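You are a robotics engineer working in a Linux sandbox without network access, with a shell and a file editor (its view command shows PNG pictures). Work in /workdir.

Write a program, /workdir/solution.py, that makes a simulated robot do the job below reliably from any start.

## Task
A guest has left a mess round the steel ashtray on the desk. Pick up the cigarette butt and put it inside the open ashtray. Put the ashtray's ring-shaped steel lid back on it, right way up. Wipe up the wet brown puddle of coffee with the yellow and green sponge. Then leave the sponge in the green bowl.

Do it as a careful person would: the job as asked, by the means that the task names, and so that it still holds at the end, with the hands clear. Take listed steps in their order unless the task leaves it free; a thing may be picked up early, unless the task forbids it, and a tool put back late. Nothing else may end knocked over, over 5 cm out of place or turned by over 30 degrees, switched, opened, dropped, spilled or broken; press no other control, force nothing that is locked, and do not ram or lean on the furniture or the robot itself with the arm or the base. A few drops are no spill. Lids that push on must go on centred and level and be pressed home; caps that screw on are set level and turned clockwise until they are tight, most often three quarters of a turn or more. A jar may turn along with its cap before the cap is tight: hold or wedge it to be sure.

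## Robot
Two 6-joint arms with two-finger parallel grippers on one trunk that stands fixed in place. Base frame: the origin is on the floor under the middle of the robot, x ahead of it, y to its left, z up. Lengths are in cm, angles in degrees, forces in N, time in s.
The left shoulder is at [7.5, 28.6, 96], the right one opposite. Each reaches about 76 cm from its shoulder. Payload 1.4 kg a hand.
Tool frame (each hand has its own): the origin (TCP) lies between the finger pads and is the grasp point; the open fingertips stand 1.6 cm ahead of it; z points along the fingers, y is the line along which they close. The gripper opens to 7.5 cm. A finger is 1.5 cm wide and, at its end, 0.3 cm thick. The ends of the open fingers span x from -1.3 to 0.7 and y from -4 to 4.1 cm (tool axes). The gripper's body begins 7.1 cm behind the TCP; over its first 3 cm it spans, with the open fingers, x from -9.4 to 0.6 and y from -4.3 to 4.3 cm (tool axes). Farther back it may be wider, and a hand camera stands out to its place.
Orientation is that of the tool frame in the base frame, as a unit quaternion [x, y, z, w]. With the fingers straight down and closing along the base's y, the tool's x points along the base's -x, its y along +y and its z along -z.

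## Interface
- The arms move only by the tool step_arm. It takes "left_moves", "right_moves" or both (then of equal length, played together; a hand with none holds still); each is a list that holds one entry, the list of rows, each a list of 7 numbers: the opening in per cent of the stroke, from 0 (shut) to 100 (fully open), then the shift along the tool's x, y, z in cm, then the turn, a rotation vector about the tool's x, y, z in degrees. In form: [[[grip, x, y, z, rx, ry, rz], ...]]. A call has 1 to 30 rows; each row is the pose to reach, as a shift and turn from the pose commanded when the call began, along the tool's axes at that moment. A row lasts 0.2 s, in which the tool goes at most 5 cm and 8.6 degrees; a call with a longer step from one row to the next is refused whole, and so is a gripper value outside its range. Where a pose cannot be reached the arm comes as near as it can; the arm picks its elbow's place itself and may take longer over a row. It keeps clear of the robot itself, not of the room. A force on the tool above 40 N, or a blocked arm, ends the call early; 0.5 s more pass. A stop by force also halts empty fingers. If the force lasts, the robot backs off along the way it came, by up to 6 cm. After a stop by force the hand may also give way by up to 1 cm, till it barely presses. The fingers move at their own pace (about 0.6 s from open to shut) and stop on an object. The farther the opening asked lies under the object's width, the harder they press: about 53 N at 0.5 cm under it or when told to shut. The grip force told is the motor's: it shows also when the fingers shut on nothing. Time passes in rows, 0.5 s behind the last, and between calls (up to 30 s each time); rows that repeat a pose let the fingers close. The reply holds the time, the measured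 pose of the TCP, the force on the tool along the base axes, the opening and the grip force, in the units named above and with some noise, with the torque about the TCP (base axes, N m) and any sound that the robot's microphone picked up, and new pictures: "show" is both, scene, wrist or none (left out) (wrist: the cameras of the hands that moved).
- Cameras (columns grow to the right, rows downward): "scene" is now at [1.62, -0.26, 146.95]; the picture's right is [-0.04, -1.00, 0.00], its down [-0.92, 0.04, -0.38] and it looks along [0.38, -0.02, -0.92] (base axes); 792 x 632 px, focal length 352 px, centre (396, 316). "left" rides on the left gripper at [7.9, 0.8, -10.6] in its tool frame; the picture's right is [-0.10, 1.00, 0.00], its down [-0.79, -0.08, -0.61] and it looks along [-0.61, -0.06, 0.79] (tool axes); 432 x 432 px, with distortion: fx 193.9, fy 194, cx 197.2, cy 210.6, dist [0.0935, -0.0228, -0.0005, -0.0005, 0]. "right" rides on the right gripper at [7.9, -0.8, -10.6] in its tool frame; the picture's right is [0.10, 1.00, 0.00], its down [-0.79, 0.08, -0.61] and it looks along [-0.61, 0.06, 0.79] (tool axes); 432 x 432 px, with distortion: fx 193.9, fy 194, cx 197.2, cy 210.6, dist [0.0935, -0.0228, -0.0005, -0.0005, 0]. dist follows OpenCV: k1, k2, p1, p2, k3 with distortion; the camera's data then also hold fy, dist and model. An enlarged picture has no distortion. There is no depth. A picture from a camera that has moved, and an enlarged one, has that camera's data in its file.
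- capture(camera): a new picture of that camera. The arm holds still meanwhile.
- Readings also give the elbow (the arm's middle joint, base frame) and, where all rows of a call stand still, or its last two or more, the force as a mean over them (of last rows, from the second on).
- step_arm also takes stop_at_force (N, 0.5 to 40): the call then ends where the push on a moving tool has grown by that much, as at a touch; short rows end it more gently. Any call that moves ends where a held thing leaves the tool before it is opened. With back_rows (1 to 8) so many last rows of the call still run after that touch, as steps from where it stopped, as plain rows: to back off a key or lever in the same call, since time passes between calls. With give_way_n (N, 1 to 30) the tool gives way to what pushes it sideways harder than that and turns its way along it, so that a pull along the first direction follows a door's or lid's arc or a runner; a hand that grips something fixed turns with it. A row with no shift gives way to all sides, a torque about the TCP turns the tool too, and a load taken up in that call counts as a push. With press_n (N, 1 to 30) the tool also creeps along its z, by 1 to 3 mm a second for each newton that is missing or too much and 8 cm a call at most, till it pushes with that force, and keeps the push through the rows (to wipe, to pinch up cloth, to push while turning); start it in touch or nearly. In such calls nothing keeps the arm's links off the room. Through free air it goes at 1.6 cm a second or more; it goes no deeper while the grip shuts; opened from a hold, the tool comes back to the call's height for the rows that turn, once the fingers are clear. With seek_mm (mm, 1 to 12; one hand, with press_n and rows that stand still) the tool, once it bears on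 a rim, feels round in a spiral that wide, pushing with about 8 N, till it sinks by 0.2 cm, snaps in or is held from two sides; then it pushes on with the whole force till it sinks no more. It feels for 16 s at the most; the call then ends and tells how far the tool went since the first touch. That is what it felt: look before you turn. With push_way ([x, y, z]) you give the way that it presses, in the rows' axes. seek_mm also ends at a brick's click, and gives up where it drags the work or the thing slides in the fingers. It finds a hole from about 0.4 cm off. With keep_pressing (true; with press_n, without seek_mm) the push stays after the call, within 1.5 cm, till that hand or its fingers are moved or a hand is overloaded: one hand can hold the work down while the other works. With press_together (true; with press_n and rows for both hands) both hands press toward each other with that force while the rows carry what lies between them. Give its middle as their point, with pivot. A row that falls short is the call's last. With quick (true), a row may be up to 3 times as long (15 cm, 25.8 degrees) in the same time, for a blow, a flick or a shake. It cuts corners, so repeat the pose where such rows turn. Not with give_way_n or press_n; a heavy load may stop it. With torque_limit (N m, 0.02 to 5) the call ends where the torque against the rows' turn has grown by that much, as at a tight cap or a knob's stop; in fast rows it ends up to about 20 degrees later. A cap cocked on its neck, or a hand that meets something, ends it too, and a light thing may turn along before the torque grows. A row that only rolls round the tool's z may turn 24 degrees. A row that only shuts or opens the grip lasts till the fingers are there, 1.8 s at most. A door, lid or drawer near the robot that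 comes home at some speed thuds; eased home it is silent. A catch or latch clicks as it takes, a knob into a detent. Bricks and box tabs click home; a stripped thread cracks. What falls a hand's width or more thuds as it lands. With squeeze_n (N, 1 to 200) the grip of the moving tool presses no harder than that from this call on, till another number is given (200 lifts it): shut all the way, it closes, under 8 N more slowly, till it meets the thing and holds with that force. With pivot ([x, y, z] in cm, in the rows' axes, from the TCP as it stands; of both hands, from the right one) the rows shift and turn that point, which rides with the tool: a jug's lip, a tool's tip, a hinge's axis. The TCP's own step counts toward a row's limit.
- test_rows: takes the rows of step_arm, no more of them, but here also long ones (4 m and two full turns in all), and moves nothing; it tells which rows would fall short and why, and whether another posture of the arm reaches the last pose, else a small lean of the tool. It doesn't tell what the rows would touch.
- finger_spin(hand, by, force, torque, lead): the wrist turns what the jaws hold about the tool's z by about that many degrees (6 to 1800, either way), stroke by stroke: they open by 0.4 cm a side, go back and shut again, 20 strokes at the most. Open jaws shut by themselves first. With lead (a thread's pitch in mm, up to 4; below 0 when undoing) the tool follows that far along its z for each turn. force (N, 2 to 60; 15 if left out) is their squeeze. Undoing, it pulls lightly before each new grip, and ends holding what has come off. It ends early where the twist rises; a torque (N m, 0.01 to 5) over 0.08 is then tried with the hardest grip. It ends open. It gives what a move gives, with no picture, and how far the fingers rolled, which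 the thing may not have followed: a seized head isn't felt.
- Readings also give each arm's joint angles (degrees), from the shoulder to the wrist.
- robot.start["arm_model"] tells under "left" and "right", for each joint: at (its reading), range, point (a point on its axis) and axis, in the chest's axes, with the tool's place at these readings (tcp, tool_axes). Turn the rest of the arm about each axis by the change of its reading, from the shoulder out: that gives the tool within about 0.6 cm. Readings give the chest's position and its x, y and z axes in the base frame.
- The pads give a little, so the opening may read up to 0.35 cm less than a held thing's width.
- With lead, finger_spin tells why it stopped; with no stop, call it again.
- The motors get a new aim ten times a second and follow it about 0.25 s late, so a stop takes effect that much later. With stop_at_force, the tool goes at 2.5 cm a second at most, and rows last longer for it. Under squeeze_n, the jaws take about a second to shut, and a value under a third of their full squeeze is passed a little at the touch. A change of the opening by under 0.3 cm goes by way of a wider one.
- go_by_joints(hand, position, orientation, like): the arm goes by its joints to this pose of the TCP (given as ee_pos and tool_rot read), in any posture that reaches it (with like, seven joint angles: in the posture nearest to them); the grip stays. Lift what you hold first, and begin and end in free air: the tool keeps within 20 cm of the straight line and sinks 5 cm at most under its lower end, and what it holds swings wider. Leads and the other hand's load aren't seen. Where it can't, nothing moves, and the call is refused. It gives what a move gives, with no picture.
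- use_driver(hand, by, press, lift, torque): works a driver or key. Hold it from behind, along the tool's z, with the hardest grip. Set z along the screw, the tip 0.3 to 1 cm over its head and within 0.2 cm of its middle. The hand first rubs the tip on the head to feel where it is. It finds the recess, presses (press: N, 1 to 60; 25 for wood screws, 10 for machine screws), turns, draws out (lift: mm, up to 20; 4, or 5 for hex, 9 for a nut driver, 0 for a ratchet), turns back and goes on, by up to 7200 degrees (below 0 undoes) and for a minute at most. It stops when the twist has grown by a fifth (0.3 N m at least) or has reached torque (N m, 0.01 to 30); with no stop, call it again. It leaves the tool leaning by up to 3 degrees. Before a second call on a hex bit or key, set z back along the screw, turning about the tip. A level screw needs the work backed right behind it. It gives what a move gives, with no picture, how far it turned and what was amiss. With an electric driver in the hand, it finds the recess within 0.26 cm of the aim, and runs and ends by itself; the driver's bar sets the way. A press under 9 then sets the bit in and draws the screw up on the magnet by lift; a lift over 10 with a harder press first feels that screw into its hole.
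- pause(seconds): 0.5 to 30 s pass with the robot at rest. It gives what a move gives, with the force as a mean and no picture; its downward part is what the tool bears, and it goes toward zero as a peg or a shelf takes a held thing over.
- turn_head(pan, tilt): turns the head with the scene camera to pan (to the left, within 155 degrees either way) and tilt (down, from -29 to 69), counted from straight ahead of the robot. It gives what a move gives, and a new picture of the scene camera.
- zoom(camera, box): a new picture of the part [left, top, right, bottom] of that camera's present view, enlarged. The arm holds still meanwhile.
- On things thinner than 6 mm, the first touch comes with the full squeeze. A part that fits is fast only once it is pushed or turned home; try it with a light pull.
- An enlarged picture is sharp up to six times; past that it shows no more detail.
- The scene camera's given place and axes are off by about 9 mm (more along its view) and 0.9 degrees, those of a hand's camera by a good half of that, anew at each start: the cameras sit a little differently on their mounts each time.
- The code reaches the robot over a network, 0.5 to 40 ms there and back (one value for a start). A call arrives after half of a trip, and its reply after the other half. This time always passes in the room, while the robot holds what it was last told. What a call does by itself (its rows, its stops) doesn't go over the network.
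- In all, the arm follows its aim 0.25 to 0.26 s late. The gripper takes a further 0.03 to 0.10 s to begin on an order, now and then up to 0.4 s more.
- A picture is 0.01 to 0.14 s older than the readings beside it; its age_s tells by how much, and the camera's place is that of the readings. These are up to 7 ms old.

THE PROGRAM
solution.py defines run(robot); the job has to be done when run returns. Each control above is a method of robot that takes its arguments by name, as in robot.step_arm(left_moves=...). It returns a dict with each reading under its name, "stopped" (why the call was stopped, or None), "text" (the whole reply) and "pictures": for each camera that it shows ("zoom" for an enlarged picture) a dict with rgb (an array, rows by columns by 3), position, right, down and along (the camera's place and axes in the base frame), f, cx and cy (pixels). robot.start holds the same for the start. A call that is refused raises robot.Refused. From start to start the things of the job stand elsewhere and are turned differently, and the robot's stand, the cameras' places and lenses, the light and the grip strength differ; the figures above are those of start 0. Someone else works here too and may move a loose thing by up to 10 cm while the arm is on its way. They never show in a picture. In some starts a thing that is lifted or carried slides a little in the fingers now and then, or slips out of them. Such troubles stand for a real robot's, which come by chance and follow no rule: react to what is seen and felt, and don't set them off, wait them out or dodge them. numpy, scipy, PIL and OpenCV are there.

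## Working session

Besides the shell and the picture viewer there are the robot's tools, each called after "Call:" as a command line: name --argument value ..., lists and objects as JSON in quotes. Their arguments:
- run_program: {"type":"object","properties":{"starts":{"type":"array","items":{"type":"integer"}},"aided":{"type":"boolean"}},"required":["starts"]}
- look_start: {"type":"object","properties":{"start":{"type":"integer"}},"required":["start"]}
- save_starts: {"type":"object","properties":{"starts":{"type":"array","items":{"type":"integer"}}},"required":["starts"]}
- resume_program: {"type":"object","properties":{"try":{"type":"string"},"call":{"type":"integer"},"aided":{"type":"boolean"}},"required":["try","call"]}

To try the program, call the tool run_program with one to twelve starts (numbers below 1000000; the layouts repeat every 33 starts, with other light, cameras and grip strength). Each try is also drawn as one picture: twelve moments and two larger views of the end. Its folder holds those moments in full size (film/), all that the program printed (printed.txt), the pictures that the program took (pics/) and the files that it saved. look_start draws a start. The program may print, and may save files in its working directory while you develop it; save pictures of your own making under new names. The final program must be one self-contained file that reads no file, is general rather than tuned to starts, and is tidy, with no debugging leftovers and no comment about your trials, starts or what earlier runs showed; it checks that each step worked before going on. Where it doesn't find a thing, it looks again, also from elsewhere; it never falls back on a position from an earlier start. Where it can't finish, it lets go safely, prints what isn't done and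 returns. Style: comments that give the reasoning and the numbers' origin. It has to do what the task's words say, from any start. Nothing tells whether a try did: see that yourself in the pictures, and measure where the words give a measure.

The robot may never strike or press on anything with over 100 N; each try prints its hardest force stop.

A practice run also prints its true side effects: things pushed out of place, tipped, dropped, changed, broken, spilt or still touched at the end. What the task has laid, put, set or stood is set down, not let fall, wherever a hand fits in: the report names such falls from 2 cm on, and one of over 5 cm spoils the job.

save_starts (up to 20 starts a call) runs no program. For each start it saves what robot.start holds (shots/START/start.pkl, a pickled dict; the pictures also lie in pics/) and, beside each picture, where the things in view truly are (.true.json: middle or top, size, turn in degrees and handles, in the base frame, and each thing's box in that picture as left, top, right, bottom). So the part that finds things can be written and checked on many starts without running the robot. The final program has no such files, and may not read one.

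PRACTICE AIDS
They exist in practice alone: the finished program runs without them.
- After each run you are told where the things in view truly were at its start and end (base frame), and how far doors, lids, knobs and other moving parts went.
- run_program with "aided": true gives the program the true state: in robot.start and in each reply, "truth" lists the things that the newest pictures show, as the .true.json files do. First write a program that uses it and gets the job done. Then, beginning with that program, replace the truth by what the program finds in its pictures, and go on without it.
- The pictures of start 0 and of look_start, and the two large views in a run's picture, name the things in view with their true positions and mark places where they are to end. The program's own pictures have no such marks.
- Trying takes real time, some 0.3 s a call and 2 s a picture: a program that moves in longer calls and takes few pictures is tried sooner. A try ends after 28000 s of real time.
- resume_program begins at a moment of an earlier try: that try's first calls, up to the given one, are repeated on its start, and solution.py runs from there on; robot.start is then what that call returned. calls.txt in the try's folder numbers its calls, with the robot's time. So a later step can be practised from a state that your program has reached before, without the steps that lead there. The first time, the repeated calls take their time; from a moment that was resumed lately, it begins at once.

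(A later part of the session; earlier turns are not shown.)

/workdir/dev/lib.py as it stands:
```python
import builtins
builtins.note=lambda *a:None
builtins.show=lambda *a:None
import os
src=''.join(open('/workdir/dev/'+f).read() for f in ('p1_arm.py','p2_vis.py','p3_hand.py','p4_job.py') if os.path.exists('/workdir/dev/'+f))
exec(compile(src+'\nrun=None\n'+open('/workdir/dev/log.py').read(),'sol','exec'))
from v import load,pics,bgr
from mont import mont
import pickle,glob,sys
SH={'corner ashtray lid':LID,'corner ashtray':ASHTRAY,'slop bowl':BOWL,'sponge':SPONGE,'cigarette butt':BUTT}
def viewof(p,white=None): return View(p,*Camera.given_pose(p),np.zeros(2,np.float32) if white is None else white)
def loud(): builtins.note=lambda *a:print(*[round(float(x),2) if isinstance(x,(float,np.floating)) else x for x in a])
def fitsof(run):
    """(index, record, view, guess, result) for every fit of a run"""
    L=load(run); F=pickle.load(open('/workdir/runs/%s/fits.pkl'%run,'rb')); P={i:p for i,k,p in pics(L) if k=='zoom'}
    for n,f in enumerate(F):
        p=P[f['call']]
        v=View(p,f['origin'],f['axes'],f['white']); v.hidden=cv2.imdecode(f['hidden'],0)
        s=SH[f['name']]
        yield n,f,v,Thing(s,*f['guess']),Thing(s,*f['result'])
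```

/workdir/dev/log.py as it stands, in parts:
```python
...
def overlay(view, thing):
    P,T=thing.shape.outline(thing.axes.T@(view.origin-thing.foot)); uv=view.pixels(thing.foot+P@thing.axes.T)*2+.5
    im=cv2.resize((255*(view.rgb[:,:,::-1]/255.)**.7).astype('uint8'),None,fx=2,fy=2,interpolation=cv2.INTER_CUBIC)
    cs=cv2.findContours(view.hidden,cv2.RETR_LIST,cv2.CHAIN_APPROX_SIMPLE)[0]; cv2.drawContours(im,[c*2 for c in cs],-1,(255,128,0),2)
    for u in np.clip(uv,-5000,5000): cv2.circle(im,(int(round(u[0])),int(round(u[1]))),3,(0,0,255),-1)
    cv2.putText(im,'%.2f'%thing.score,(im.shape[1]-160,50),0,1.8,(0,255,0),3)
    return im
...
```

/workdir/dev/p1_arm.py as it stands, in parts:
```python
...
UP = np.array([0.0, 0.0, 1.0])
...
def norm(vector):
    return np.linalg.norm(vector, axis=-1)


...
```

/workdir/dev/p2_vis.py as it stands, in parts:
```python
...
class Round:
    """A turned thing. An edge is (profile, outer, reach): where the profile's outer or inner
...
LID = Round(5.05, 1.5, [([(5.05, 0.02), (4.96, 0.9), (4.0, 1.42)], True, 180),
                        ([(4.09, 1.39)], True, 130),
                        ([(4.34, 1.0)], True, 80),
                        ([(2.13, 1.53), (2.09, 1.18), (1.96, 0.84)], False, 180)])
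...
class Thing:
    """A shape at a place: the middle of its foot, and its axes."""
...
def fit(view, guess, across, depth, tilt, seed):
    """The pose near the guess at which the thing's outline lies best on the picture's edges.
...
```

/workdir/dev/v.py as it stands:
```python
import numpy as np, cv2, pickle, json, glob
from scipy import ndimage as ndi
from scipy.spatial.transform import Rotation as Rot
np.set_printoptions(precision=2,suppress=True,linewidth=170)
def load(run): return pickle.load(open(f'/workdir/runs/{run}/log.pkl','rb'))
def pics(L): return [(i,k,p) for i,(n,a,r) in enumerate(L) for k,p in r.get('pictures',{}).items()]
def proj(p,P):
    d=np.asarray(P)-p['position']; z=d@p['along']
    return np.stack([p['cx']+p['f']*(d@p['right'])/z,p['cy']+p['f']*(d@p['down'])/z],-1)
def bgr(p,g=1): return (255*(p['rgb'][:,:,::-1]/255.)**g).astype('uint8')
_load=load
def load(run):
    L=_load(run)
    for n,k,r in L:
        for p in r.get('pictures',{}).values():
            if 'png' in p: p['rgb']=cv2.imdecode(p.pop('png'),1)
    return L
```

```bash
cd /workdir/dev; cat > b11.py <<'E'
from lib import *
import re
np.set_printoptions(precision=1,suppress=True,linewidth=200)
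for run in sorted(os.listdir('../runs')):
    try: L=pickle.load(open('../runs/%s/log.pkl'%run,'rb'))
    except Exception: continue
    def T(i,d):
        while 0<=i<len(L):
            t=[t for t in L[i][2].get('truth') or [] if t['name']=='corner ashtray lid']
            if t: return np.array(t[0]['centre']),t[0].get('tilt')
            i+=d
    last=None; sq=None
    for i,(n,k,r) in enumerate(L):
        if 'squeeze_n' in k: sq=k['squeeze_n']
        if 'right_width' not in r: continue
        if last is not None and 2.5<L[last][2]['right_width']<3.9 and L[last][2]['right_finger_force']>3 and r['right_width']<1.5 and T(last,-1) and T(i+1,1):
            a=T(last,-1)[0]; b=T(i+1,1); at=a+np.array(r['right_ee_pos'])-L[last][2]['right_ee_pos']
            print(run,i,'squeeze',sq,L[last][2]['right_finger_force'],'from',a,'hand-borne',at,'landed',*b,'flew %.1f'%norm((b[0]-at)[:2]),(r['stopped'] or '')[:18],len(k['right_moves'][0]))
        last=i
E
python3 b11.py; python3 - <<'E'
import sys; sys.path.insert(0,'/workdir/dev')
from lib import *
ims={}
for n,f,v,g,r in fitsof('021_start50'):
    if n in (17,25,33,35,37,38): ims[n]=cv2.resize((255*(v.rgb[:,:,::-1]/255.)**.7).astype('uint8'),(int(480*v.rgb.shape[1]/v.rgb.shape[0]),480))
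    if n>38: break
cv2.imwrite('/workdir/dev/a.png',np.vstack([np.hstack([ims[25],ims[33],ims[35]]),np.hstack([ims[17],ims[37],ims[38][:,60:540]])]))
E
```

```text
006_start1 75 squeeze 28 27.2 from [35.4 -6.  77.9] hand-borne [35.4 -5.9 81. ] landed [34.7 -6.7 75.7] 0 flew 1.1 stopped in row 5 ( 5
011_start0 68 squeeze 28 25.0 from [38.5 -5.2 75.8] hand-borne [38.5 -5.2 77.7] landed [38.4 -5.2 75.7] 0 flew 0.1 stopped in row 6 ( 6
011_start3 71 squeeze 28 24.3 from [ 41.8 -13.   75.8] hand-borne [ 41.8 -13.   77.8] landed [ 40.8 -14.2  75.7] 0 flew 1.5 stopped in row 6 ( 6
014_start11 86 squeeze 28 25.8 from [44.8  5.7 80.6] hand-borne [ 51.  -11.   82.5] landed [ 48.1 -10.3  77.9] 26 flew 3.0 stopped in row 14  15
014_start11 134 squeeze 28 26.6 from [48.  -9.9 77.8] hand-borne [47.7 -9.9 79.4] landed [ 48.3 -10.4  77.8] 25 flew 0.8 stopped in row 6 ( 6
014_start11 161 squeeze 28 25.3 from [ 48.  -10.4  79.3] hand-borne [ 47.8 -10.4  82.1] landed [ 49.1 -11.4  77.8] 26 flew 1.6 stopped in row 5 ( 5
014_start11 189 squeeze 28 26.1 from [ 48.8 -10.8  79.3] hand-borne [ 48.7 -10.9  81.6] landed [ 50.3 -10.9  77.8] 26 flew 1.6 stopped in row 5 ( 5
014_start11 248 squeeze 28 24.8 from [ 56.8 -12.6  79.3] hand-borne [ 57.  -12.4  79.3] landed [ 57.6 -14.5  79.9] 55 flew 2.2 stopped in row 5 ( 10
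015_start11 200 squeeze 28 23.7 from [43.1  5.5 77.1] hand-borne [40.1  0.5 77.3] landed [40.6  0.7 75.7] 0 flew 0.5 stopped in row 6 ( 6
015_start3 248 squeeze 10 9.7 from [ 42.7 -16.2  75.8] hand-borne [ 42.7 -16.3  77.3] landed [ 43.6 -17.2  75.7] 0 flew 1.3 stopped in row 5 ( 5
016_start11 31 squeeze 50 53.4 from [48.2 -9.9 77.8] hand-borne [48.1 -9.9 79.4] landed [ 49.4 -10.4  77.8] 26 flew 1.4 stopped in row 6 ( 6
016_start11 109 squeeze 50 54.3 from [49.8 -9.1 79.2] hand-borne [49.7 -9.1 81.3] landed [51.8 -8.6 77.8] 26 flew 2.2 stopped in row 5 ( 5
016_start11 165 squeeze 50 53.6 from [52.  -7.9 79.1] hand-borne [52.  -7.8 81.5] landed [52.6 -9.6 77.9] 26 flew 1.9 stopped in row 5 ( 5
021_start50 93 squeeze 50 50.6 from [37.9  1.8 77.4] hand-borne [37.9  1.8 80.7] landed [42.7  5.9 75.7] 180 flew 6.4 stopped in row 6 ( 6
```

View /workdir/dev/a.png

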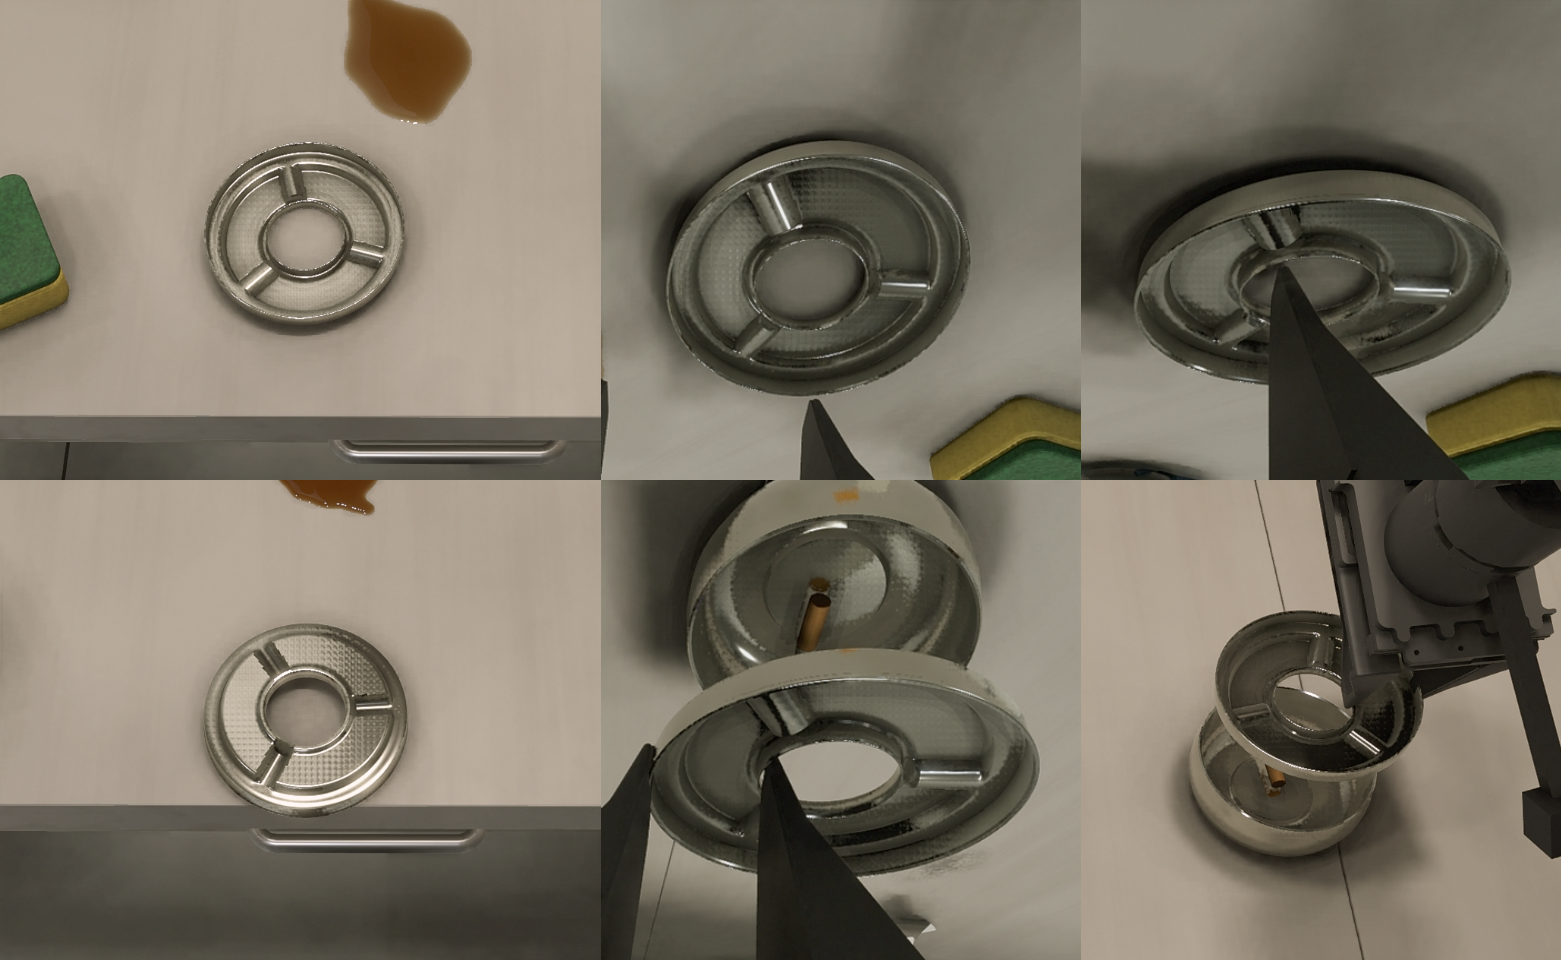

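```bash
cd /workdir/dev; cat > b12.py <<'E'
from lib import *
np.set_printoptions(precision=1,suppress=True,linewidth=200)
for run in sorted(os.listdir('../runs')):
    if run<'011': continue
    try: L=pickle.load(open('../runs/%s/log.pkl'%run,'rb'))
    except Exception: continue
    for name,h,lo,hi in (('sponge','left',3,5),('cigarette butt','right',.3,1.2),('corner ashtray lid','right',2.8,3.7)):
        last=None
        for i,(n,k,r) in enumerate(L):
            if h+'_width' not in r: continue
            t=[t for t in r.get('truth') or [] if t['name']==name]
            if not(lo<r[h+'_width']<hi and r[h+'_finger_force']>3): last=None; continue
            if not t: continue
            R=Rotation.from_quat(r[h+'_tool_rot']); o=R.inv().apply(np.array(t[0]['centre'])-r[h+'_ee_pos'])
            if last and norm(o-last[1])>(.9 if name=='sponge' else .55) and r[h+'_joint angles'][3]>44 and last[3]>44 and (t[0]['centre'][2]>77 or abs(o-last[1])[2]>.6): print(run,name[-6:],last[0],i,'d',o-last[1],'g',R.inv().apply(-UP),'turned %.0f'%np.degrees((R*last[2].inv()).magnitude()),'F',r[h+'_finger_force'])
            last=(i,o,R,r[h+'_joint angles'][3])
E
python3 b12.py | head -70
```

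```text
011_start1 sponge 127 128 d [0.9 0.5 0.2] g [0.6 0.1 0.8] turned 73 F 7.2
011_start1 sponge 143 144 d [ 0.5 -0.7  0.4] g [0.6 0.1 0.8] turned 5 F 7.8
011_start1 sponge 160 161 d [ 0.  -1.  -0.2] g [0.6 0.1 0.8] turned 44 F 7.2
011_start12 sponge 125 126 d [ 1.   0.8 -0.3] g [ 0.6 -0.   0.8] turned 66 F 6.2
011_start12 sponge 158 159 d [-0.4 -1.9 -0.2] g [ 0.6 -0.   0.8] turned 49 F 6.2
011_start12 sponge 167 168 d [-0.1  1.1  0.1] g [ 0.6 -0.   0.8] turned 25 F 6.1
011_start12 e butt 43 44 d [ 0.7 -0.8  0.5] g [ 0.5 -0.   0.9] turned 32 F 47.1
011_start12 ay lid 77 78 d [-0.  1.  0.] g [ 0.5 -0.   0.9] turned 15 F 26.5
011_start3 sponge 191 192 d [ 0.1  1.  -0.9] g [0.7 0.  0.7] turned 50 F 7.8
011_start3 e butt 36 37 d [1.4 0.1 0.8] g [0.6 0.  0.8] turned 52 F 46.8
011_start3 ay lid 95 96 d [ 0.   1.  -0.1] g [ 0.7 -0.   0.7] turned 13 F 26.2
012_start2 sponge 142 143 d [ 0.5 -0.6  0.6] g [0.4 0.1 0.9] turned 5 F 7.4
012_start2 sponge 160 161 d [ 0.5 -0.6  0.6] g [0.4 0.1 0.9] turned 5 F 7.3
012_start4 sponge 295 296 d [0.4 1.7 0. ] g [0.5 0.  0.9] turned 2 F 7.1
012_start4 sponge 331 332 d [-0.2 -1.6 -0.2] g [ 0.5 -0.   0.9] turned 33 F 6.8
012_start4 ay lid 73 74 d [-0.1  0.8  0.1] g [ 0.7 -0.   0.7] turned 17 F 25.2
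012_start9 sponge 215 216 d [1.3 1.  0.9] g [0.8 0.1 0.6] turned 100 F 6.5
012_start9 sponge 245 246 d [-0.1 -1.3 -0.1] g [0.8 0.1 0.7] turned 36 F 7.4
012_start9 e butt 35 36 d [ 0.7 -0.6  0.5] g [0.6 0.  0.8] turned 53 F 45.0
012_start9 e butt 109 110 d [ 0.7 -1.1  0.6] g [0.5 0.  0.8] turned 47 F 41.4
012_start9 e butt 112 113 d [-0.6  1.1 -0.7] g [-0.  0.  1.] turned 44 F 41.2
012_start9 e butt 121 122 d [ 0.5 -1.   0.5] g [0.5 0.  0.9] turned 40 F 40.9
012_start9 ay lid 155 156 d [-0.4  0.9  0. ] g [0.6 0.  0.8] turned 23 F 25.9
013_start4 ay lid 134 135 d [ 0.6  1.3 -0.3] g [ 0.7 -0.   0.7] turned 30 F 27.4
013_start4 ay lid 142 143 d [-0. -1. -0.] g [ 0.7 -0.   0.7] turned 39 F 27.5
014_start11 sponge 305 306 d [ 0.4 -0.8  0.3] g [ 0.6 -0.   0.8] turned 6 F 7.1
014_start11 sponge 320 321 d [ 0.4 -0.8  0.3] g [ 0.6 -0.   0.8] turned 5 F 7.0
014_start11 e butt 249 250 d [-0.1 -0.   0.7] g [0.5 0.1 0.9] turned 1 F 23.7
014_start11 e butt 251 252 d [-0.1 -0.2 -1.7] g [0.5 0.1 0.9] turned 2 F 26.3
014_start13 e butt 37 38 d [-0.  -0.  -0.6] g [0.6 0.  0.8] turned 36 F 43.8
014_start15 sponge 157 158 d [ 0.3 -0.8  0.4] g [0.5 0.  0.9] turned 6 F 7.9
014_start15 sponge 175 176 d [ 0.3 -0.8  0.4] g [0.5 0.  0.9] turned 5 F 8.0
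014_start15 sponge 177 178 d [-0.5 -1.  -0.2] g [0.5 0.  0.9] turned 45 F 7.9
014_start15 e butt 35 36 d [ 0.1  0.6 -0.3] g [ 0.2 -0.   1. ] turned 26 F 33.7
014_start15 ay lid 70 71 d [ 0.4 -0.4 -0.2] g [ 0.2 -0.   1. ] turned 22 F 25.6
014_start4 sponge 122 123 d [ 0.4  1.  -0.1] g [0.5 0.  0.9] turned 12 F 6.8
014_start4 sponge 141 142 d [ 0.4 -0.8  0.4] g [0.5 0.  0.9] turned 6 F 7.4
014_start4 sponge 160 161 d [-0.3 -1.5 -0.2] g [ 0.5 -0.   0.9] turned 33 F 6.4
014_start4 ay lid 67 68 d [-0.   0.8 -0. ] g [ 0.7 -0.   0.7] turned 17 F 23.4
014_start9 sponge 342 343 d [1.3 0.3 0.8] g [0.8 0.1 0.7] turned 90 F 5.9
014_start9 sponge 375 376 d [-0.2 -1.2 -0.1] g [0.8 0.1 0.7] turned 35 F 6.9
014_start9 e butt 35 36 d [ 0.7 -0.5  0.5] g [0.6 0.  0.8] turned 52 F 43.7
014_start9 e butt 43 44 d [-0.7  1.2 -0.8] g [0.1 0.  1. ] turned 42 F 43.4
014_start9 e butt 52 53 d [ 0.8 -0.9  0.5] g [ 0.6 -0.   0.8] turned 42 F 43.7
014_start9 e butt 60 61 d [-0.8  1.3 -0.7] g [0.1 0.  1. ] turned 42 F 43.5
014_start9 e butt 69 70 d [ 0.8 -1.1  0.6] g [ 0.6 -0.   0.8] turned 48 F 43.8
014_start9 e butt 147 148 d [-1.3 -0.  -1.5] g [ 0.7 -0.   0.7] turned 0 F 13.6
014_start9 e butt 149 158 d [ 1.7 -0.1  2.3] g [ 0.7 -0.   0.7] turned 1 F 14.1
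014_start9 e butt 158 159 d [-8.2 -0.7 -3.1] g [0.1 0.  1. ] turned 37 F 13.4
014_start9 e butt 162 163 d [  1.6 -26.7   8.4] g [ 0.7 -0.   0.7] turned 42 F 13.8
014_start9 e butt 163 164 d [-1.8  0.1 -2. ] g [ 0.7 -0.   0.7] turned 0 F 13.4
014_start9 e butt 165 171 d [1.6 0.2 2.2] g [ 0.7 -0.   0.7] turned 1 F 13.7
014_start9 e butt 171 172 d [-5.6 -0.1 -7.1] g [0.2 0.  1. ] turned 33 F 13.5
014_start9 e butt 176 177 d [12.2 27.3  1. ] g [ 0.7 -0.   0.7] turned 46 F 13.4
014_start9 e butt 177 178 d [-1.7  0.1 -2.1] g [ 0.7 -0.   0.7] turned 0 F 13.6
014_start9 e butt 179 188 d [ 1.7 -0.1  2.3] g [ 0.7 -0.   0.7] turned 1 F 13.8
014_start9 e butt 188 189 d [-9.7 -1.5 -3. ] g [0.1 0.  1. ] turned 38 F 13.8
014_start9 e butt 192 193 d [  2.9 -26.    8.1] g [ 0.7 -0.   0.7] turned 42 F 13.7
014_start9 e butt 193 194 d [-1.7 -0.  -2. ] g [ 0.7 -0.   0.7] turned 1 F 13.8
014_start9 e butt 251 252 d [ 0.   0.6 -0. ] g [ 0.2 -0.   1. ] turned 1 F 9.3
014_start9 ay lid 285 286 d [-0.3  0.7 -0.1] g [ 0.4 -0.   0.9] turned 13 F 24.9
015_start11 sponge 267 268 d [0.7 0.  1.2] g [ 0.7 -0.   0.8] turned 1 F 6.0
015_start3 ay lid 30 32 d [-0.   0.5 -0.1] g [ 0.7 -0.   0.7] turned 1 F 25.8
015_start3 ay lid 32 34 d [ 0.  -0.6 -0. ] g [ 0.7 -0.   0.7] turned 1 F 25.9
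015_start3 ay lid 55 57 d [ 0.1 -0.6  0.1] g [ 0.6 -0.   0.8] turned 0 F 12.4
015_start3 ay lid 57 59 d [-0.   0.6  0. ] g [ 0.6 -0.   0.8] turned 1 F 12.9
015_start3 ay lid 59 61 d [-0.  -0.6 -0. ] g [ 0.6 -0.   0.8] turned 1 F 12.9
015_start3 ay lid 79 81 d [-0.  -0.6  0. ] g [ 0.6 -0.   0.8] turned 1 F 46.6
015_start3 ay lid 81 83 d [-0.   0.6  0. ] g [ 0.6 -0.   0.8] turned 1 F 46.7
015_start3 ay lid 83 85 d [-0.  -0.6 -0.1] g [ 0.6 -0.   0.8] turned 0 F 46.3
```

```bash
cd /workdir/dev; cat > b13.py <<'E'
from lib import *
np.set_printoptions(precision=2,suppress=True,linewidth=200)
U=Round(5.05,1.5,[([(5.03,1.48)],True,180),([(4.96,0.6),(4.0,0.08)],True,60),([(2.13,-0.03),(2.09,0.32),(1.96,0.66)],False,180)])
ims=[]
for run,ids in (('021_start50',(11,17,20,22,25,28,33,34,35,36,37,38,41)),):
    for n,f,v,g,r in fitsof(run):
        if n in ids or (n>45 and f['name'].endswith('lid') and v.rgb.shape[1]>500 and r.score>.5 and f['prior'][1]==2 and n<160):
            a=max((fit(v,Thing(LID,r.foot),.5,1,4,s) for s in (0,)),key=lambda t:t.score); b=fit(v,Thing(U,r.foot),.5,1,4,0)
            print(n,v.rgb.shape[1],f['truth']['centre'],f['truth']['tilt'],'LID %.2f'%a.score,a.foot,'UP %.2f'%b.score,b.foot,'%.1f'%b.tilt)
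            if n in (17,25,33,35,37,38): ims.append(cv2.resize(overlay(v,b),(520,int(520*v.rgb.shape[0]/v.rgb.shape[1])))[:415])
        if n>160: break
cv2.imwrite('a.png',np.vstack([np.hstack(ims[:3]),np.hstack(ims[3:])]))
E
python3 b13.py
```

```text
11 792 [37.7, 1.6, 75.7] 0 LID 0.75 [38.78  2.39 74.55] UP 0.68 [39.    2.43 73.47] 1.5
17 792 [37.7, 1.6, 75.7] 0 LID 0.75 [38.82  2.39 74.48] UP 0.67 [39.02  2.44 73.45] 1.6
20 432 [37.7, 1.6, 75.7] 0 LID 0.72 [38.44  1.96 74.83] UP 0.50 [39.22  3.79 72.26] 3.4
22 432 [37.7, 1.6, 75.7] 0 LID 0.63 [38.13  1.75 74.79] UP 0.40 [38.12  1.82 74.15] 0.3
25 792 [42.7, 5.9, 75.7] 180 LID 0.58 [44.14  6.72 73.52] UP 0.67 [44.26  6.74 73.78] 1.5
28 792 [42.7, 5.9, 75.7] 180 LID 0.58 [44.05  6.69 73.66] UP 0.68 [44.05  6.66 74.16] 1.3
33 432 [42.7, 5.9, 75.7] 180 LID 0.57 [42.82  5.63 74.96] UP 0.70 [43.05  6.05 74.83] 0.7
34 432 [42.7, 5.9, 75.7] 180 LID 0.55 [43.02  5.22 74.35] UP 0.70 [43.22  5.59 74.65] 3.2
35 432 [42.7, 5.9, 75.7] 180 LID 0.45 [42.84  5.53 74.39] UP 0.71 [43.06  5.92 74.69] 3.6
36 432 [42.9, 4.9, 77.1] 179 LID 0.47 [43.11  5.14 75.39] UP 0.74 [43.22  5.01 76.13] 4.2
37 432 [50.7, -27.1, 83.5] 178 LID 0.39 [ 49.76 -27.59  82.42] UP 0.75 [ 50.91 -27.14  82.31] 5.1
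38 792 [50.7, -27.1, 83.5] 178 LID 0.42 [ 50.08 -25.57  83.66] UP 0.61 [ 51.65 -26.44  82.3 ] 1.7
41 792 [51.0, -26.9, 82.3] 177 LID 0.43 [ 49.88 -25.07  83.22] UP 0.63 [ 52.04 -26.19  81.05] 2.6
46 792 [50.9, -26.8, 78.9] 176 LID 0.60 [ 50.13 -25.07  79.55] UP 0.66 [ 51.96 -26.11  77.7 ] 3.8
49 792 [50.9, -26.8, 78.9] 176 LID 0.61 [ 50.16 -25.07  79.55] UP 0.70 [ 51.92 -26.08  77.77] 3.8
69 792 [51.0, -27.1, 79.0] 176 LID 0.58 [ 50.   -25.26  79.94] UP 0.66 [ 51.35 -26.03  78.64] 5.2
72 792 [51.0, -27.1, 79.0] 176 LID 0.55 [ 52.45 -26.58  76.54] UP 0.63 [ 53.38 -27.08  75.52] 2.3
93 792 [50.5, -27.1, 78.8] 177 LID 0.55 [ 49.95 -25.6   79.11] UP 0.72 [ 51.25 -26.38  77.8 ] 3.8
96 792 [50.5, -27.1, 78.8] 177 LID 0.52 [ 51.55 -26.54  76.98] UP 0.70 [ 51.43 -26.47  77.55] 3.3
118 792 [51.0, -27.8, 78.9] 175 LID 0.59 [ 49.77 -25.91  80.21] UP 0.66 [ 51.62 -26.92  78.28] 3.9
121 792 [51.0, -27.8, 78.9] 175 LID 0.58 [ 49.85 -25.98  80.09] UP 0.65 [ 51.47 -26.83  78.52] 3.5
144 792 [51.1, -28.2, 79.0] 173 LID 0.59 [ 50.54 -26.71  79.42] UP 0.67 [ 51.81 -27.41  78.18] 5.3
147 792 [51.1, -28.2, 79.0] 173 LID 0.54 [ 50.87 -26.85  78.99] UP 0.69 [ 52.12 -27.58  77.75] 6.0Traceback (most recent call last):
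  File "/workdir/dev/b13.py", line 12, in <module>
    cv2.imwrite('a.png',np.vstack([np.hstack(ims[:3]),np.hstack(ims[3:])]))
                                   ~~~~~~~~~^^^^^^^^^
    return _nx.concatenate(arrs, 1, dtype=dtype, casting=casting)
           ~~~~~~~~~~~~~~~^^^^^^^^^^^^^^^^^^^^^^^^^^^^^^^^^^^^^^^
ValueError: all the input array dimensions except for the concatenation axis must match exactly, but along dimension 0, the array at index 0 has size 414 and the array at index 2 has size 415
```

View /workdir/dev/a.png

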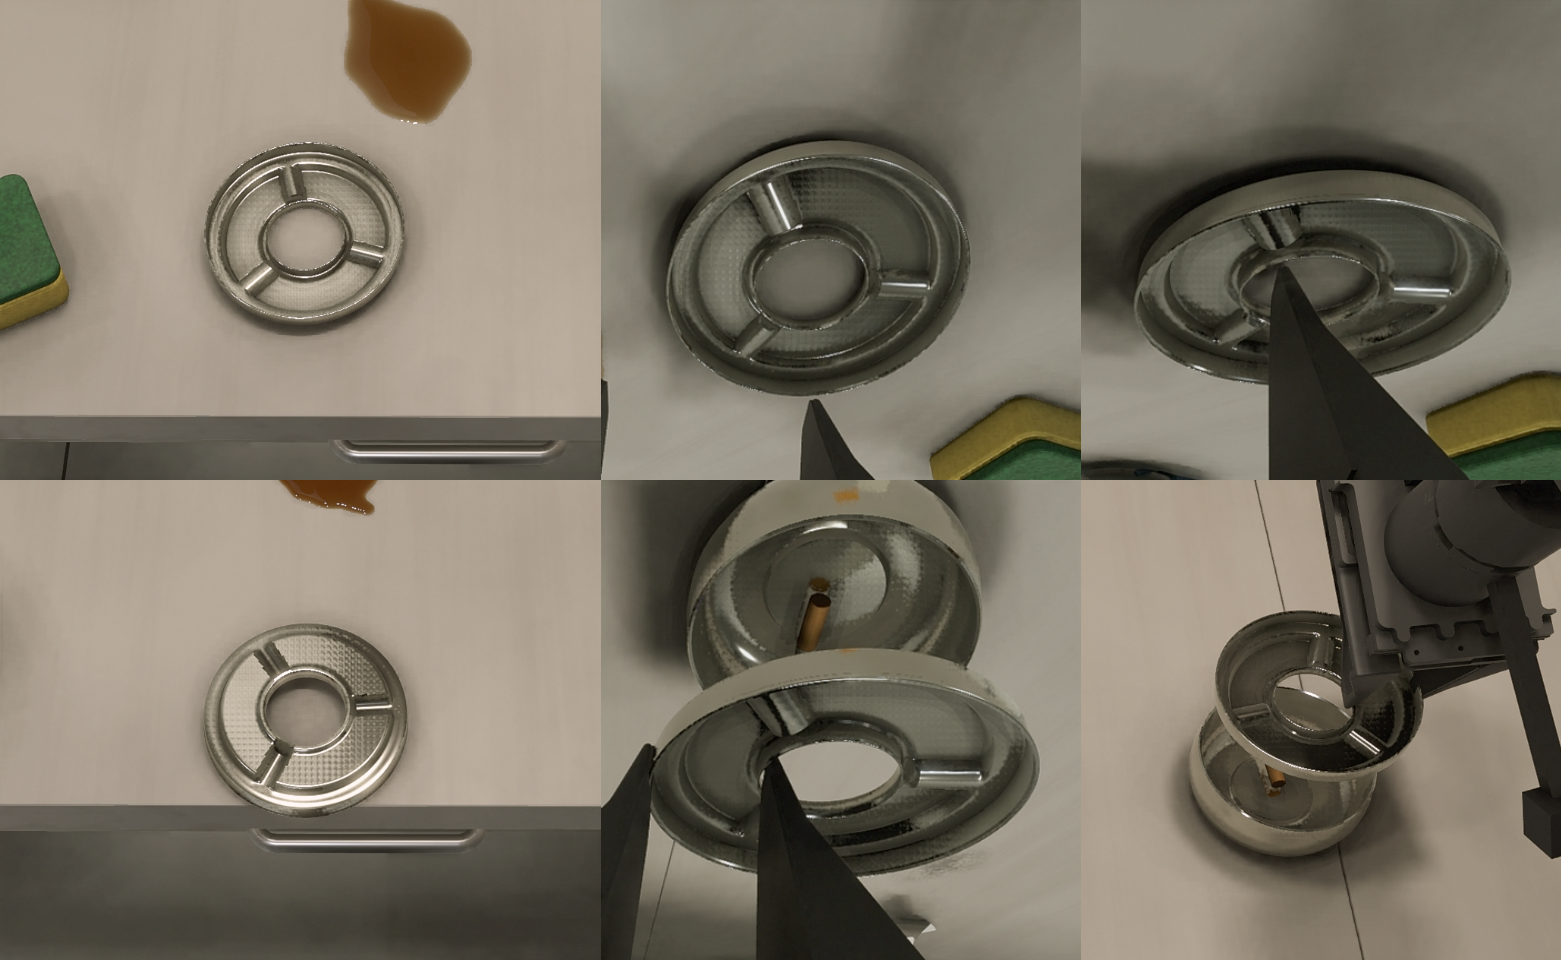

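```bash
cd /workdir/dev; ls; wc -l p*.py log.py; cat p1_arm.py
```

```text
a.png
b.png
b1.pkl
b10.py
b11.py
b12.py
b13.py
b2.pkl
b4.py
b5.py
b6.py
b7.py
b8.py
b9.py
base.py
bench.py
bench2.py
bench3.py
build.sh
e1.py
e2.py
e3.py
e4.py
e5.py
e6.py
ed.py
fit0.py
fit1.py
g.sh
ik.py
kin0.py
lay.py
lib.py
lids.py
log.py
m0.png
m12.png
m18.png
m6.png
mk_res.py
mont.py
moves.py
offs.py
old1
old2
p1_arm.py
p2_vis.py
p3_hand.py
p4_job.py
prof.py
summ.py
t1.py
t2.py
t3.py
t4.py
t5.py
tips.py
tr.py
v.py
x_grip.py
x_lid.py
x_res.py
zs.py
  229 p1_arm.py
  472 p2_vis.py
  174 p3_hand.py
  538 p4_job.py
   39 prof.py
   38 log.py
 1490 total
from contextlib import suppress
from itertools import product

import cv2
import numpy as np
from scipy import ndimage
from scipy.optimize import least_squares
from scipy.spatial.transform import Rotation

UP = np.array([0.0, 0.0, 1.0])


class Trouble(Exception):
    """A step did not work; the hand withdraws and the desk is looked at anew."""


def turn(vector):
    """Rotation matrix of a rotation vector in degrees."""
    return Rotation.from_rotvec(vector, degrees=True).as_matrix()


def turn_of(matrix):
    return Rotation.from_matrix(matrix).as_rotvec(degrees=True)


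def heading(yaw):
    return turn(yaw * UP)[:, 0]


def yaw_of(vector):
    return np.degrees(np.arctan2(vector[1], vector[0]))


def wrap(angle, period=360.0):
    return (angle + period / 2) % period - period / 2


def norm(vector):
    return np.linalg.norm(vector, axis=-1)


def at_height(point, z):
    return np.array([point[0], point[1], z])


def tool_axes(yaw, lean):
    """Fingers down, then leaned to point towards yaw; they close along a level line."""
    return turn(yaw * UP) @ turn([0, -lean, 0]) @ np.diag([-1.0, 1.0, -1.0])


def levelling(normal):
    """The least rotation that makes this direction point up."""
    axis = np.cross(normal, UP)
    return turn(axis / max(norm(axis), 1e-9) * np.degrees(np.arctan2(norm(axis), normal[2])))


# ---------------------------------------------------------------- the arms

STROKE = 7.5
# Link lengths, read from robot.start["arm_model"] with the joints set square.
SHOULDER_OUT, UPPER_ARM, FOREARM, FOREARM_KINK = 2.0, 26.4, 25.224, 13.76
WRIST_LINK, HAND_LENGTH, HAND_OFFSET = 7.4, 16.63, 4.4
# Joint friction leaves each joint behind its command by at least about this (degrees).
JOINT_LAG = np.array([0.1, 0.5, 0.45, 0.35, 0.2, 0.15])
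# Joint errors under these move the fingers by less than 0.5 mm and are left alone.
JOINT_SLACK = np.array([0.04, 0.06, 0.08, 0.12, 0.15, 0.4])


class Arm:
    """One arm. Poses are (TCP, axes), with the axes corrected by the sag that the camera saw."""

    def __init__(self, robot, name):
        self.robot, self.name = robot, name
        self.side = 1 if name == "left" else -1
        model = robot.start["arm_model"][name]
        self.base = at_height(model["point"][0], 0) + np.round(robot.start["chest position"], 1)
        self.reading = robot.start
        self.command = self.read_pose()
        self.opening = STROKE
        self.sag = np.eye(3)

    def read_pose(self):
        return (np.array(self.reading[self.name + "_ee_pos"]),
                Rotation.from_quat(self.reading[self.name + "_tool_rot"]).as_matrix())

    @property
    def position(self):
        return self.read_pose()[0]

    @property
    def axes(self):
        position, axes = self.read_pose()
        return self.sag_at(position) @ axes

    @property
    def width(self):
        return self.reading[self.name + "_width"]

    @property
    def has_hold(self):
        return self.width > 0.3 and self.reading[self.name + "_finger_force"] > 1.5

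    @property
    def force(self):
        return np.array(self.reading.get(self.name + "_mean force") or self.reading[self.name + "_force"])

    def azimuth(self, point):
        return yaw_of(point - self.base)

    def sag_at(self, point):
        """The sag comes from the joints, so it swings round with the arm's plane."""
        swing = turn(self.azimuth(point) * UP)
        return swing @ self.sag @ swing.T

    def joints(self, position, axes):
        """Inverse kinematics: swing, shoulder, elbow, wrist pitch, wrist yaw, roll (degrees)."""
        wrist = position - axes @ [HAND_OFFSET, 0, HAND_LENGTH] - self.base
        swing = yaw_of(wrist)
        x, _, z = (turn(-swing * UP) @ axes).T
        lean = np.arctan2(z[0], -z[2])
        out = norm(wrist[:2]) - WRIST_LINK * np.sin(lean) - SHOULDER_OUT
        up = wrist[2] + WRIST_LINK * np.cos(lean)
        cosine = (out ** 2 + up ** 2 - UPPER_ARM ** 2 - FOREARM ** 2) / (2 * UPPER_ARM * FOREARM)
        bend = np.arccos(np.clip(cosine, -1, 0.93))    # a straighter arm misreads its forces, so it falls short instead
        shoulder = np.arctan2(out, up) - np.arctan2(FOREARM * np.sin(bend), UPPER_ARM + FOREARM * np.cos(bend))
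        unrolled = np.array([-np.cos(lean), 0, -np.sin(lean)])
        roll = np.arctan2(np.cross(unrolled, x) @ z, unrolled @ x)
        shoulder, bend, lean, sideways, roll = np.degrees([shoulder, bend, lean, np.arcsin(z[1]), roll])
        elbow = bend + FOREARM_KINK
        return np.array([swing, shoulder, elbow, 180 - shoulder - elbow - lean, sideways, roll])

    def pose_of(self, joints):
        """Forward kinematics, the inverse of joints()."""
        swing, shoulder, elbow, pitch, sideways, roll = joints
        plane = turn(swing * UP)
        link = tool_axes(swing, 180 - shoulder - elbow - pitch)
        axes = link @ turn([-sideways, 0, 0]) @ turn(roll * UP)
        reach = (UPPER_ARM * turn([0, shoulder, 0]) @ UP
                 + FOREARM * turn([0, shoulder + elbow - FOREARM_KINK, 0]) @ UP + [SHOULDER_OUT, 0, 0])
        return self.base + plane @ reach + WRIST_LINK * link[:, 2] + axes @ [HAND_OFFSET, 0, HAND_LENGTH], axes

    def joints_for(self, position, axes):
        return self.joints(position, self.sag_at(position).T @ axes)

    def strain(self, position, axes):
        """0 for an easy pose, about 1 for an awkward one, infinite beyond the joints' ranges.

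        With the elbow under 55 degrees the hand sways by up to 3 cm, so that counts long before its stop.
        """
        _, _, elbow, pitch, sideways, roll = self.joints_for(position, axes)
        if not 39 < elbow < 160 or abs(pitch) > 84 or abs(sideways) > 60 or abs(roll) > 112:
            return np.inf
        return (max(0, 66 - elbow) / 11) ** 2 + (max(0, abs(roll) - 90) / 15) ** 2 + (max(0, abs(pitch) - 72) / 8) ** 2

    def play(self, path, rest=2, **options):
        """Sends joint commands as rows, and keeps track of the pose that the rows count from."""
        poses, before = [], self.joints(*self.command)
        for joints in path:
            (p, a), (q, b) = self.pose_of(before), self.pose_of(joints)
            count = int(max(norm(q - p) / 4.2, norm(turn_of(a.T @ b)) / 7.5)) + 1    # a row's limits
            poses += [self.pose_of(before + (joints - before) * (i + 1) / count) for i in range(count)]
            before = joints
        poses += (poses[-1:] or [self.command]) * rest
        grip = np.clip(100 * self.opening / STROKE, 0, 100)
        while poses:
            origin, frame = self.command
            part, poses = poses[:30], poses[30:]
            rows = [np.r_[grip, frame.T @ (p - origin), turn_of(frame.T @ a)].tolist() for p, a in part]
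            self.reading = self.robot.step_arm(**{self.name + "_moves": [rows]}, **options)
            self.command, why = part[-1], self.reading["stopped"] or ""
            if why or "out of reach" in self.reading["text"]:
                note('STOP', self.reading['text'].splitlines()[-1][:90], self.width, self.reading[self.name + "_finger_force"], self.force)
                self.command = self.read_pose()
                if not ("left the tool" in why and self.opening > 0 and self.has_hold):
                    raise Trouble(why or f"the {self.name} arm fell short")
                # A soft thing that gives way is taken for lost; the rest of the path is still good.
                poses = part[np.argmin([norm(p - self.position) for p, _ in part]) + 1:] + poses

    def grip(self, opening, squeeze=None):
        self.opening = opening
        self.play([], rest=3 if squeeze is None else 8, **({} if squeeze is None else {"squeeze_n": squeeze}))

    def line(self, start, here, position, axes, pace):
        """Joint commands along a straight line, eased at its ends, each joint led by its lag."""
        there = self.joints_for(position, axes)
        frames = [self.pose_of(here + (there - here) * s)[1] for s in np.linspace(0, 1, 9)]
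        angle = 8 * max(norm(turn_of(a.T @ b)) for a, b in zip(frames, frames[1:]))
        count = int(1.3 * max(norm(position - start) / pace, angle / 6.5)) + 1
        even = np.arange(1, count + 1) / count
        path, before = [], here
        for s in even - 0.3 * np.sin(2 * np.pi * even) / (2 * np.pi):
            joints = self.joints(start + (position - start) * s, self.pose_of(here + (there - here) * s)[1])
            path.append(joints + np.clip(count * (joints - before), -JOINT_LAG, JOINT_LAG))
            before = joints
        return path

    def move(self, position, axes=None, pace=3.0):
        """Goes straight there, at most pace cm a row."""
        axes = self.axes if axes is None else axes
        self.play(self.line(self.position, self.joints(*self.read_pose()), position, axes, pace))

    def settle(self, position, axes, within=0.15):
        """Small corrections: each joint that is off gets the lead that it needs to break loose."""
        goal = self.joints_for(position, axes)
        for _ in range(8):
            if norm((position - self.position) * [1, 1, 0.5]) < within and norm(turn_of(axes @ self.axes.T)) < 1.2:
                break
            here, command = self.joints(*self.read_pose()), self.joints(*self.command)
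            way = np.sign(goal - here)
            led = goal + way * np.maximum(way * (command - here), 0.7 * JOINT_LAG)
            self.play([np.where(abs(goal - here) > JOINT_SLACK, led, command)])

    def lower(self, position, axes, force=4.2, step=0.3):
        """Sinks in small steps over this place, down to its height at most; True if it met something.

        Sinking freely, friction reads as up to 3.5 N upward, and a joint may stick for a step or
        two. So a touch is a greater force together with a stall.
        """
        aim = self.position[2]
        heights = [aim]
        lead = np.clip(self.joints_for(position, axes) - self.joints_for(position + 3 * UP, axes), -JOINT_LAG, JOINT_LAG)
        while heights[-1] > position[2] and aim > position[2] - 3:
            aim -= step
            self.play([self.joints_for(at_height(position, aim), axes) + lead])
            heights.append(self.position[2])
            note('   lower', aim, self.position - at_height(position, 0), self.force)
            if self.force[2] > force + 4 or (self.force[2] > force and heights[-3:][0] - heights[-1] < 0.75 * step and len(heights) > 2):
                return True
        return heights[-1] > position[2]
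```

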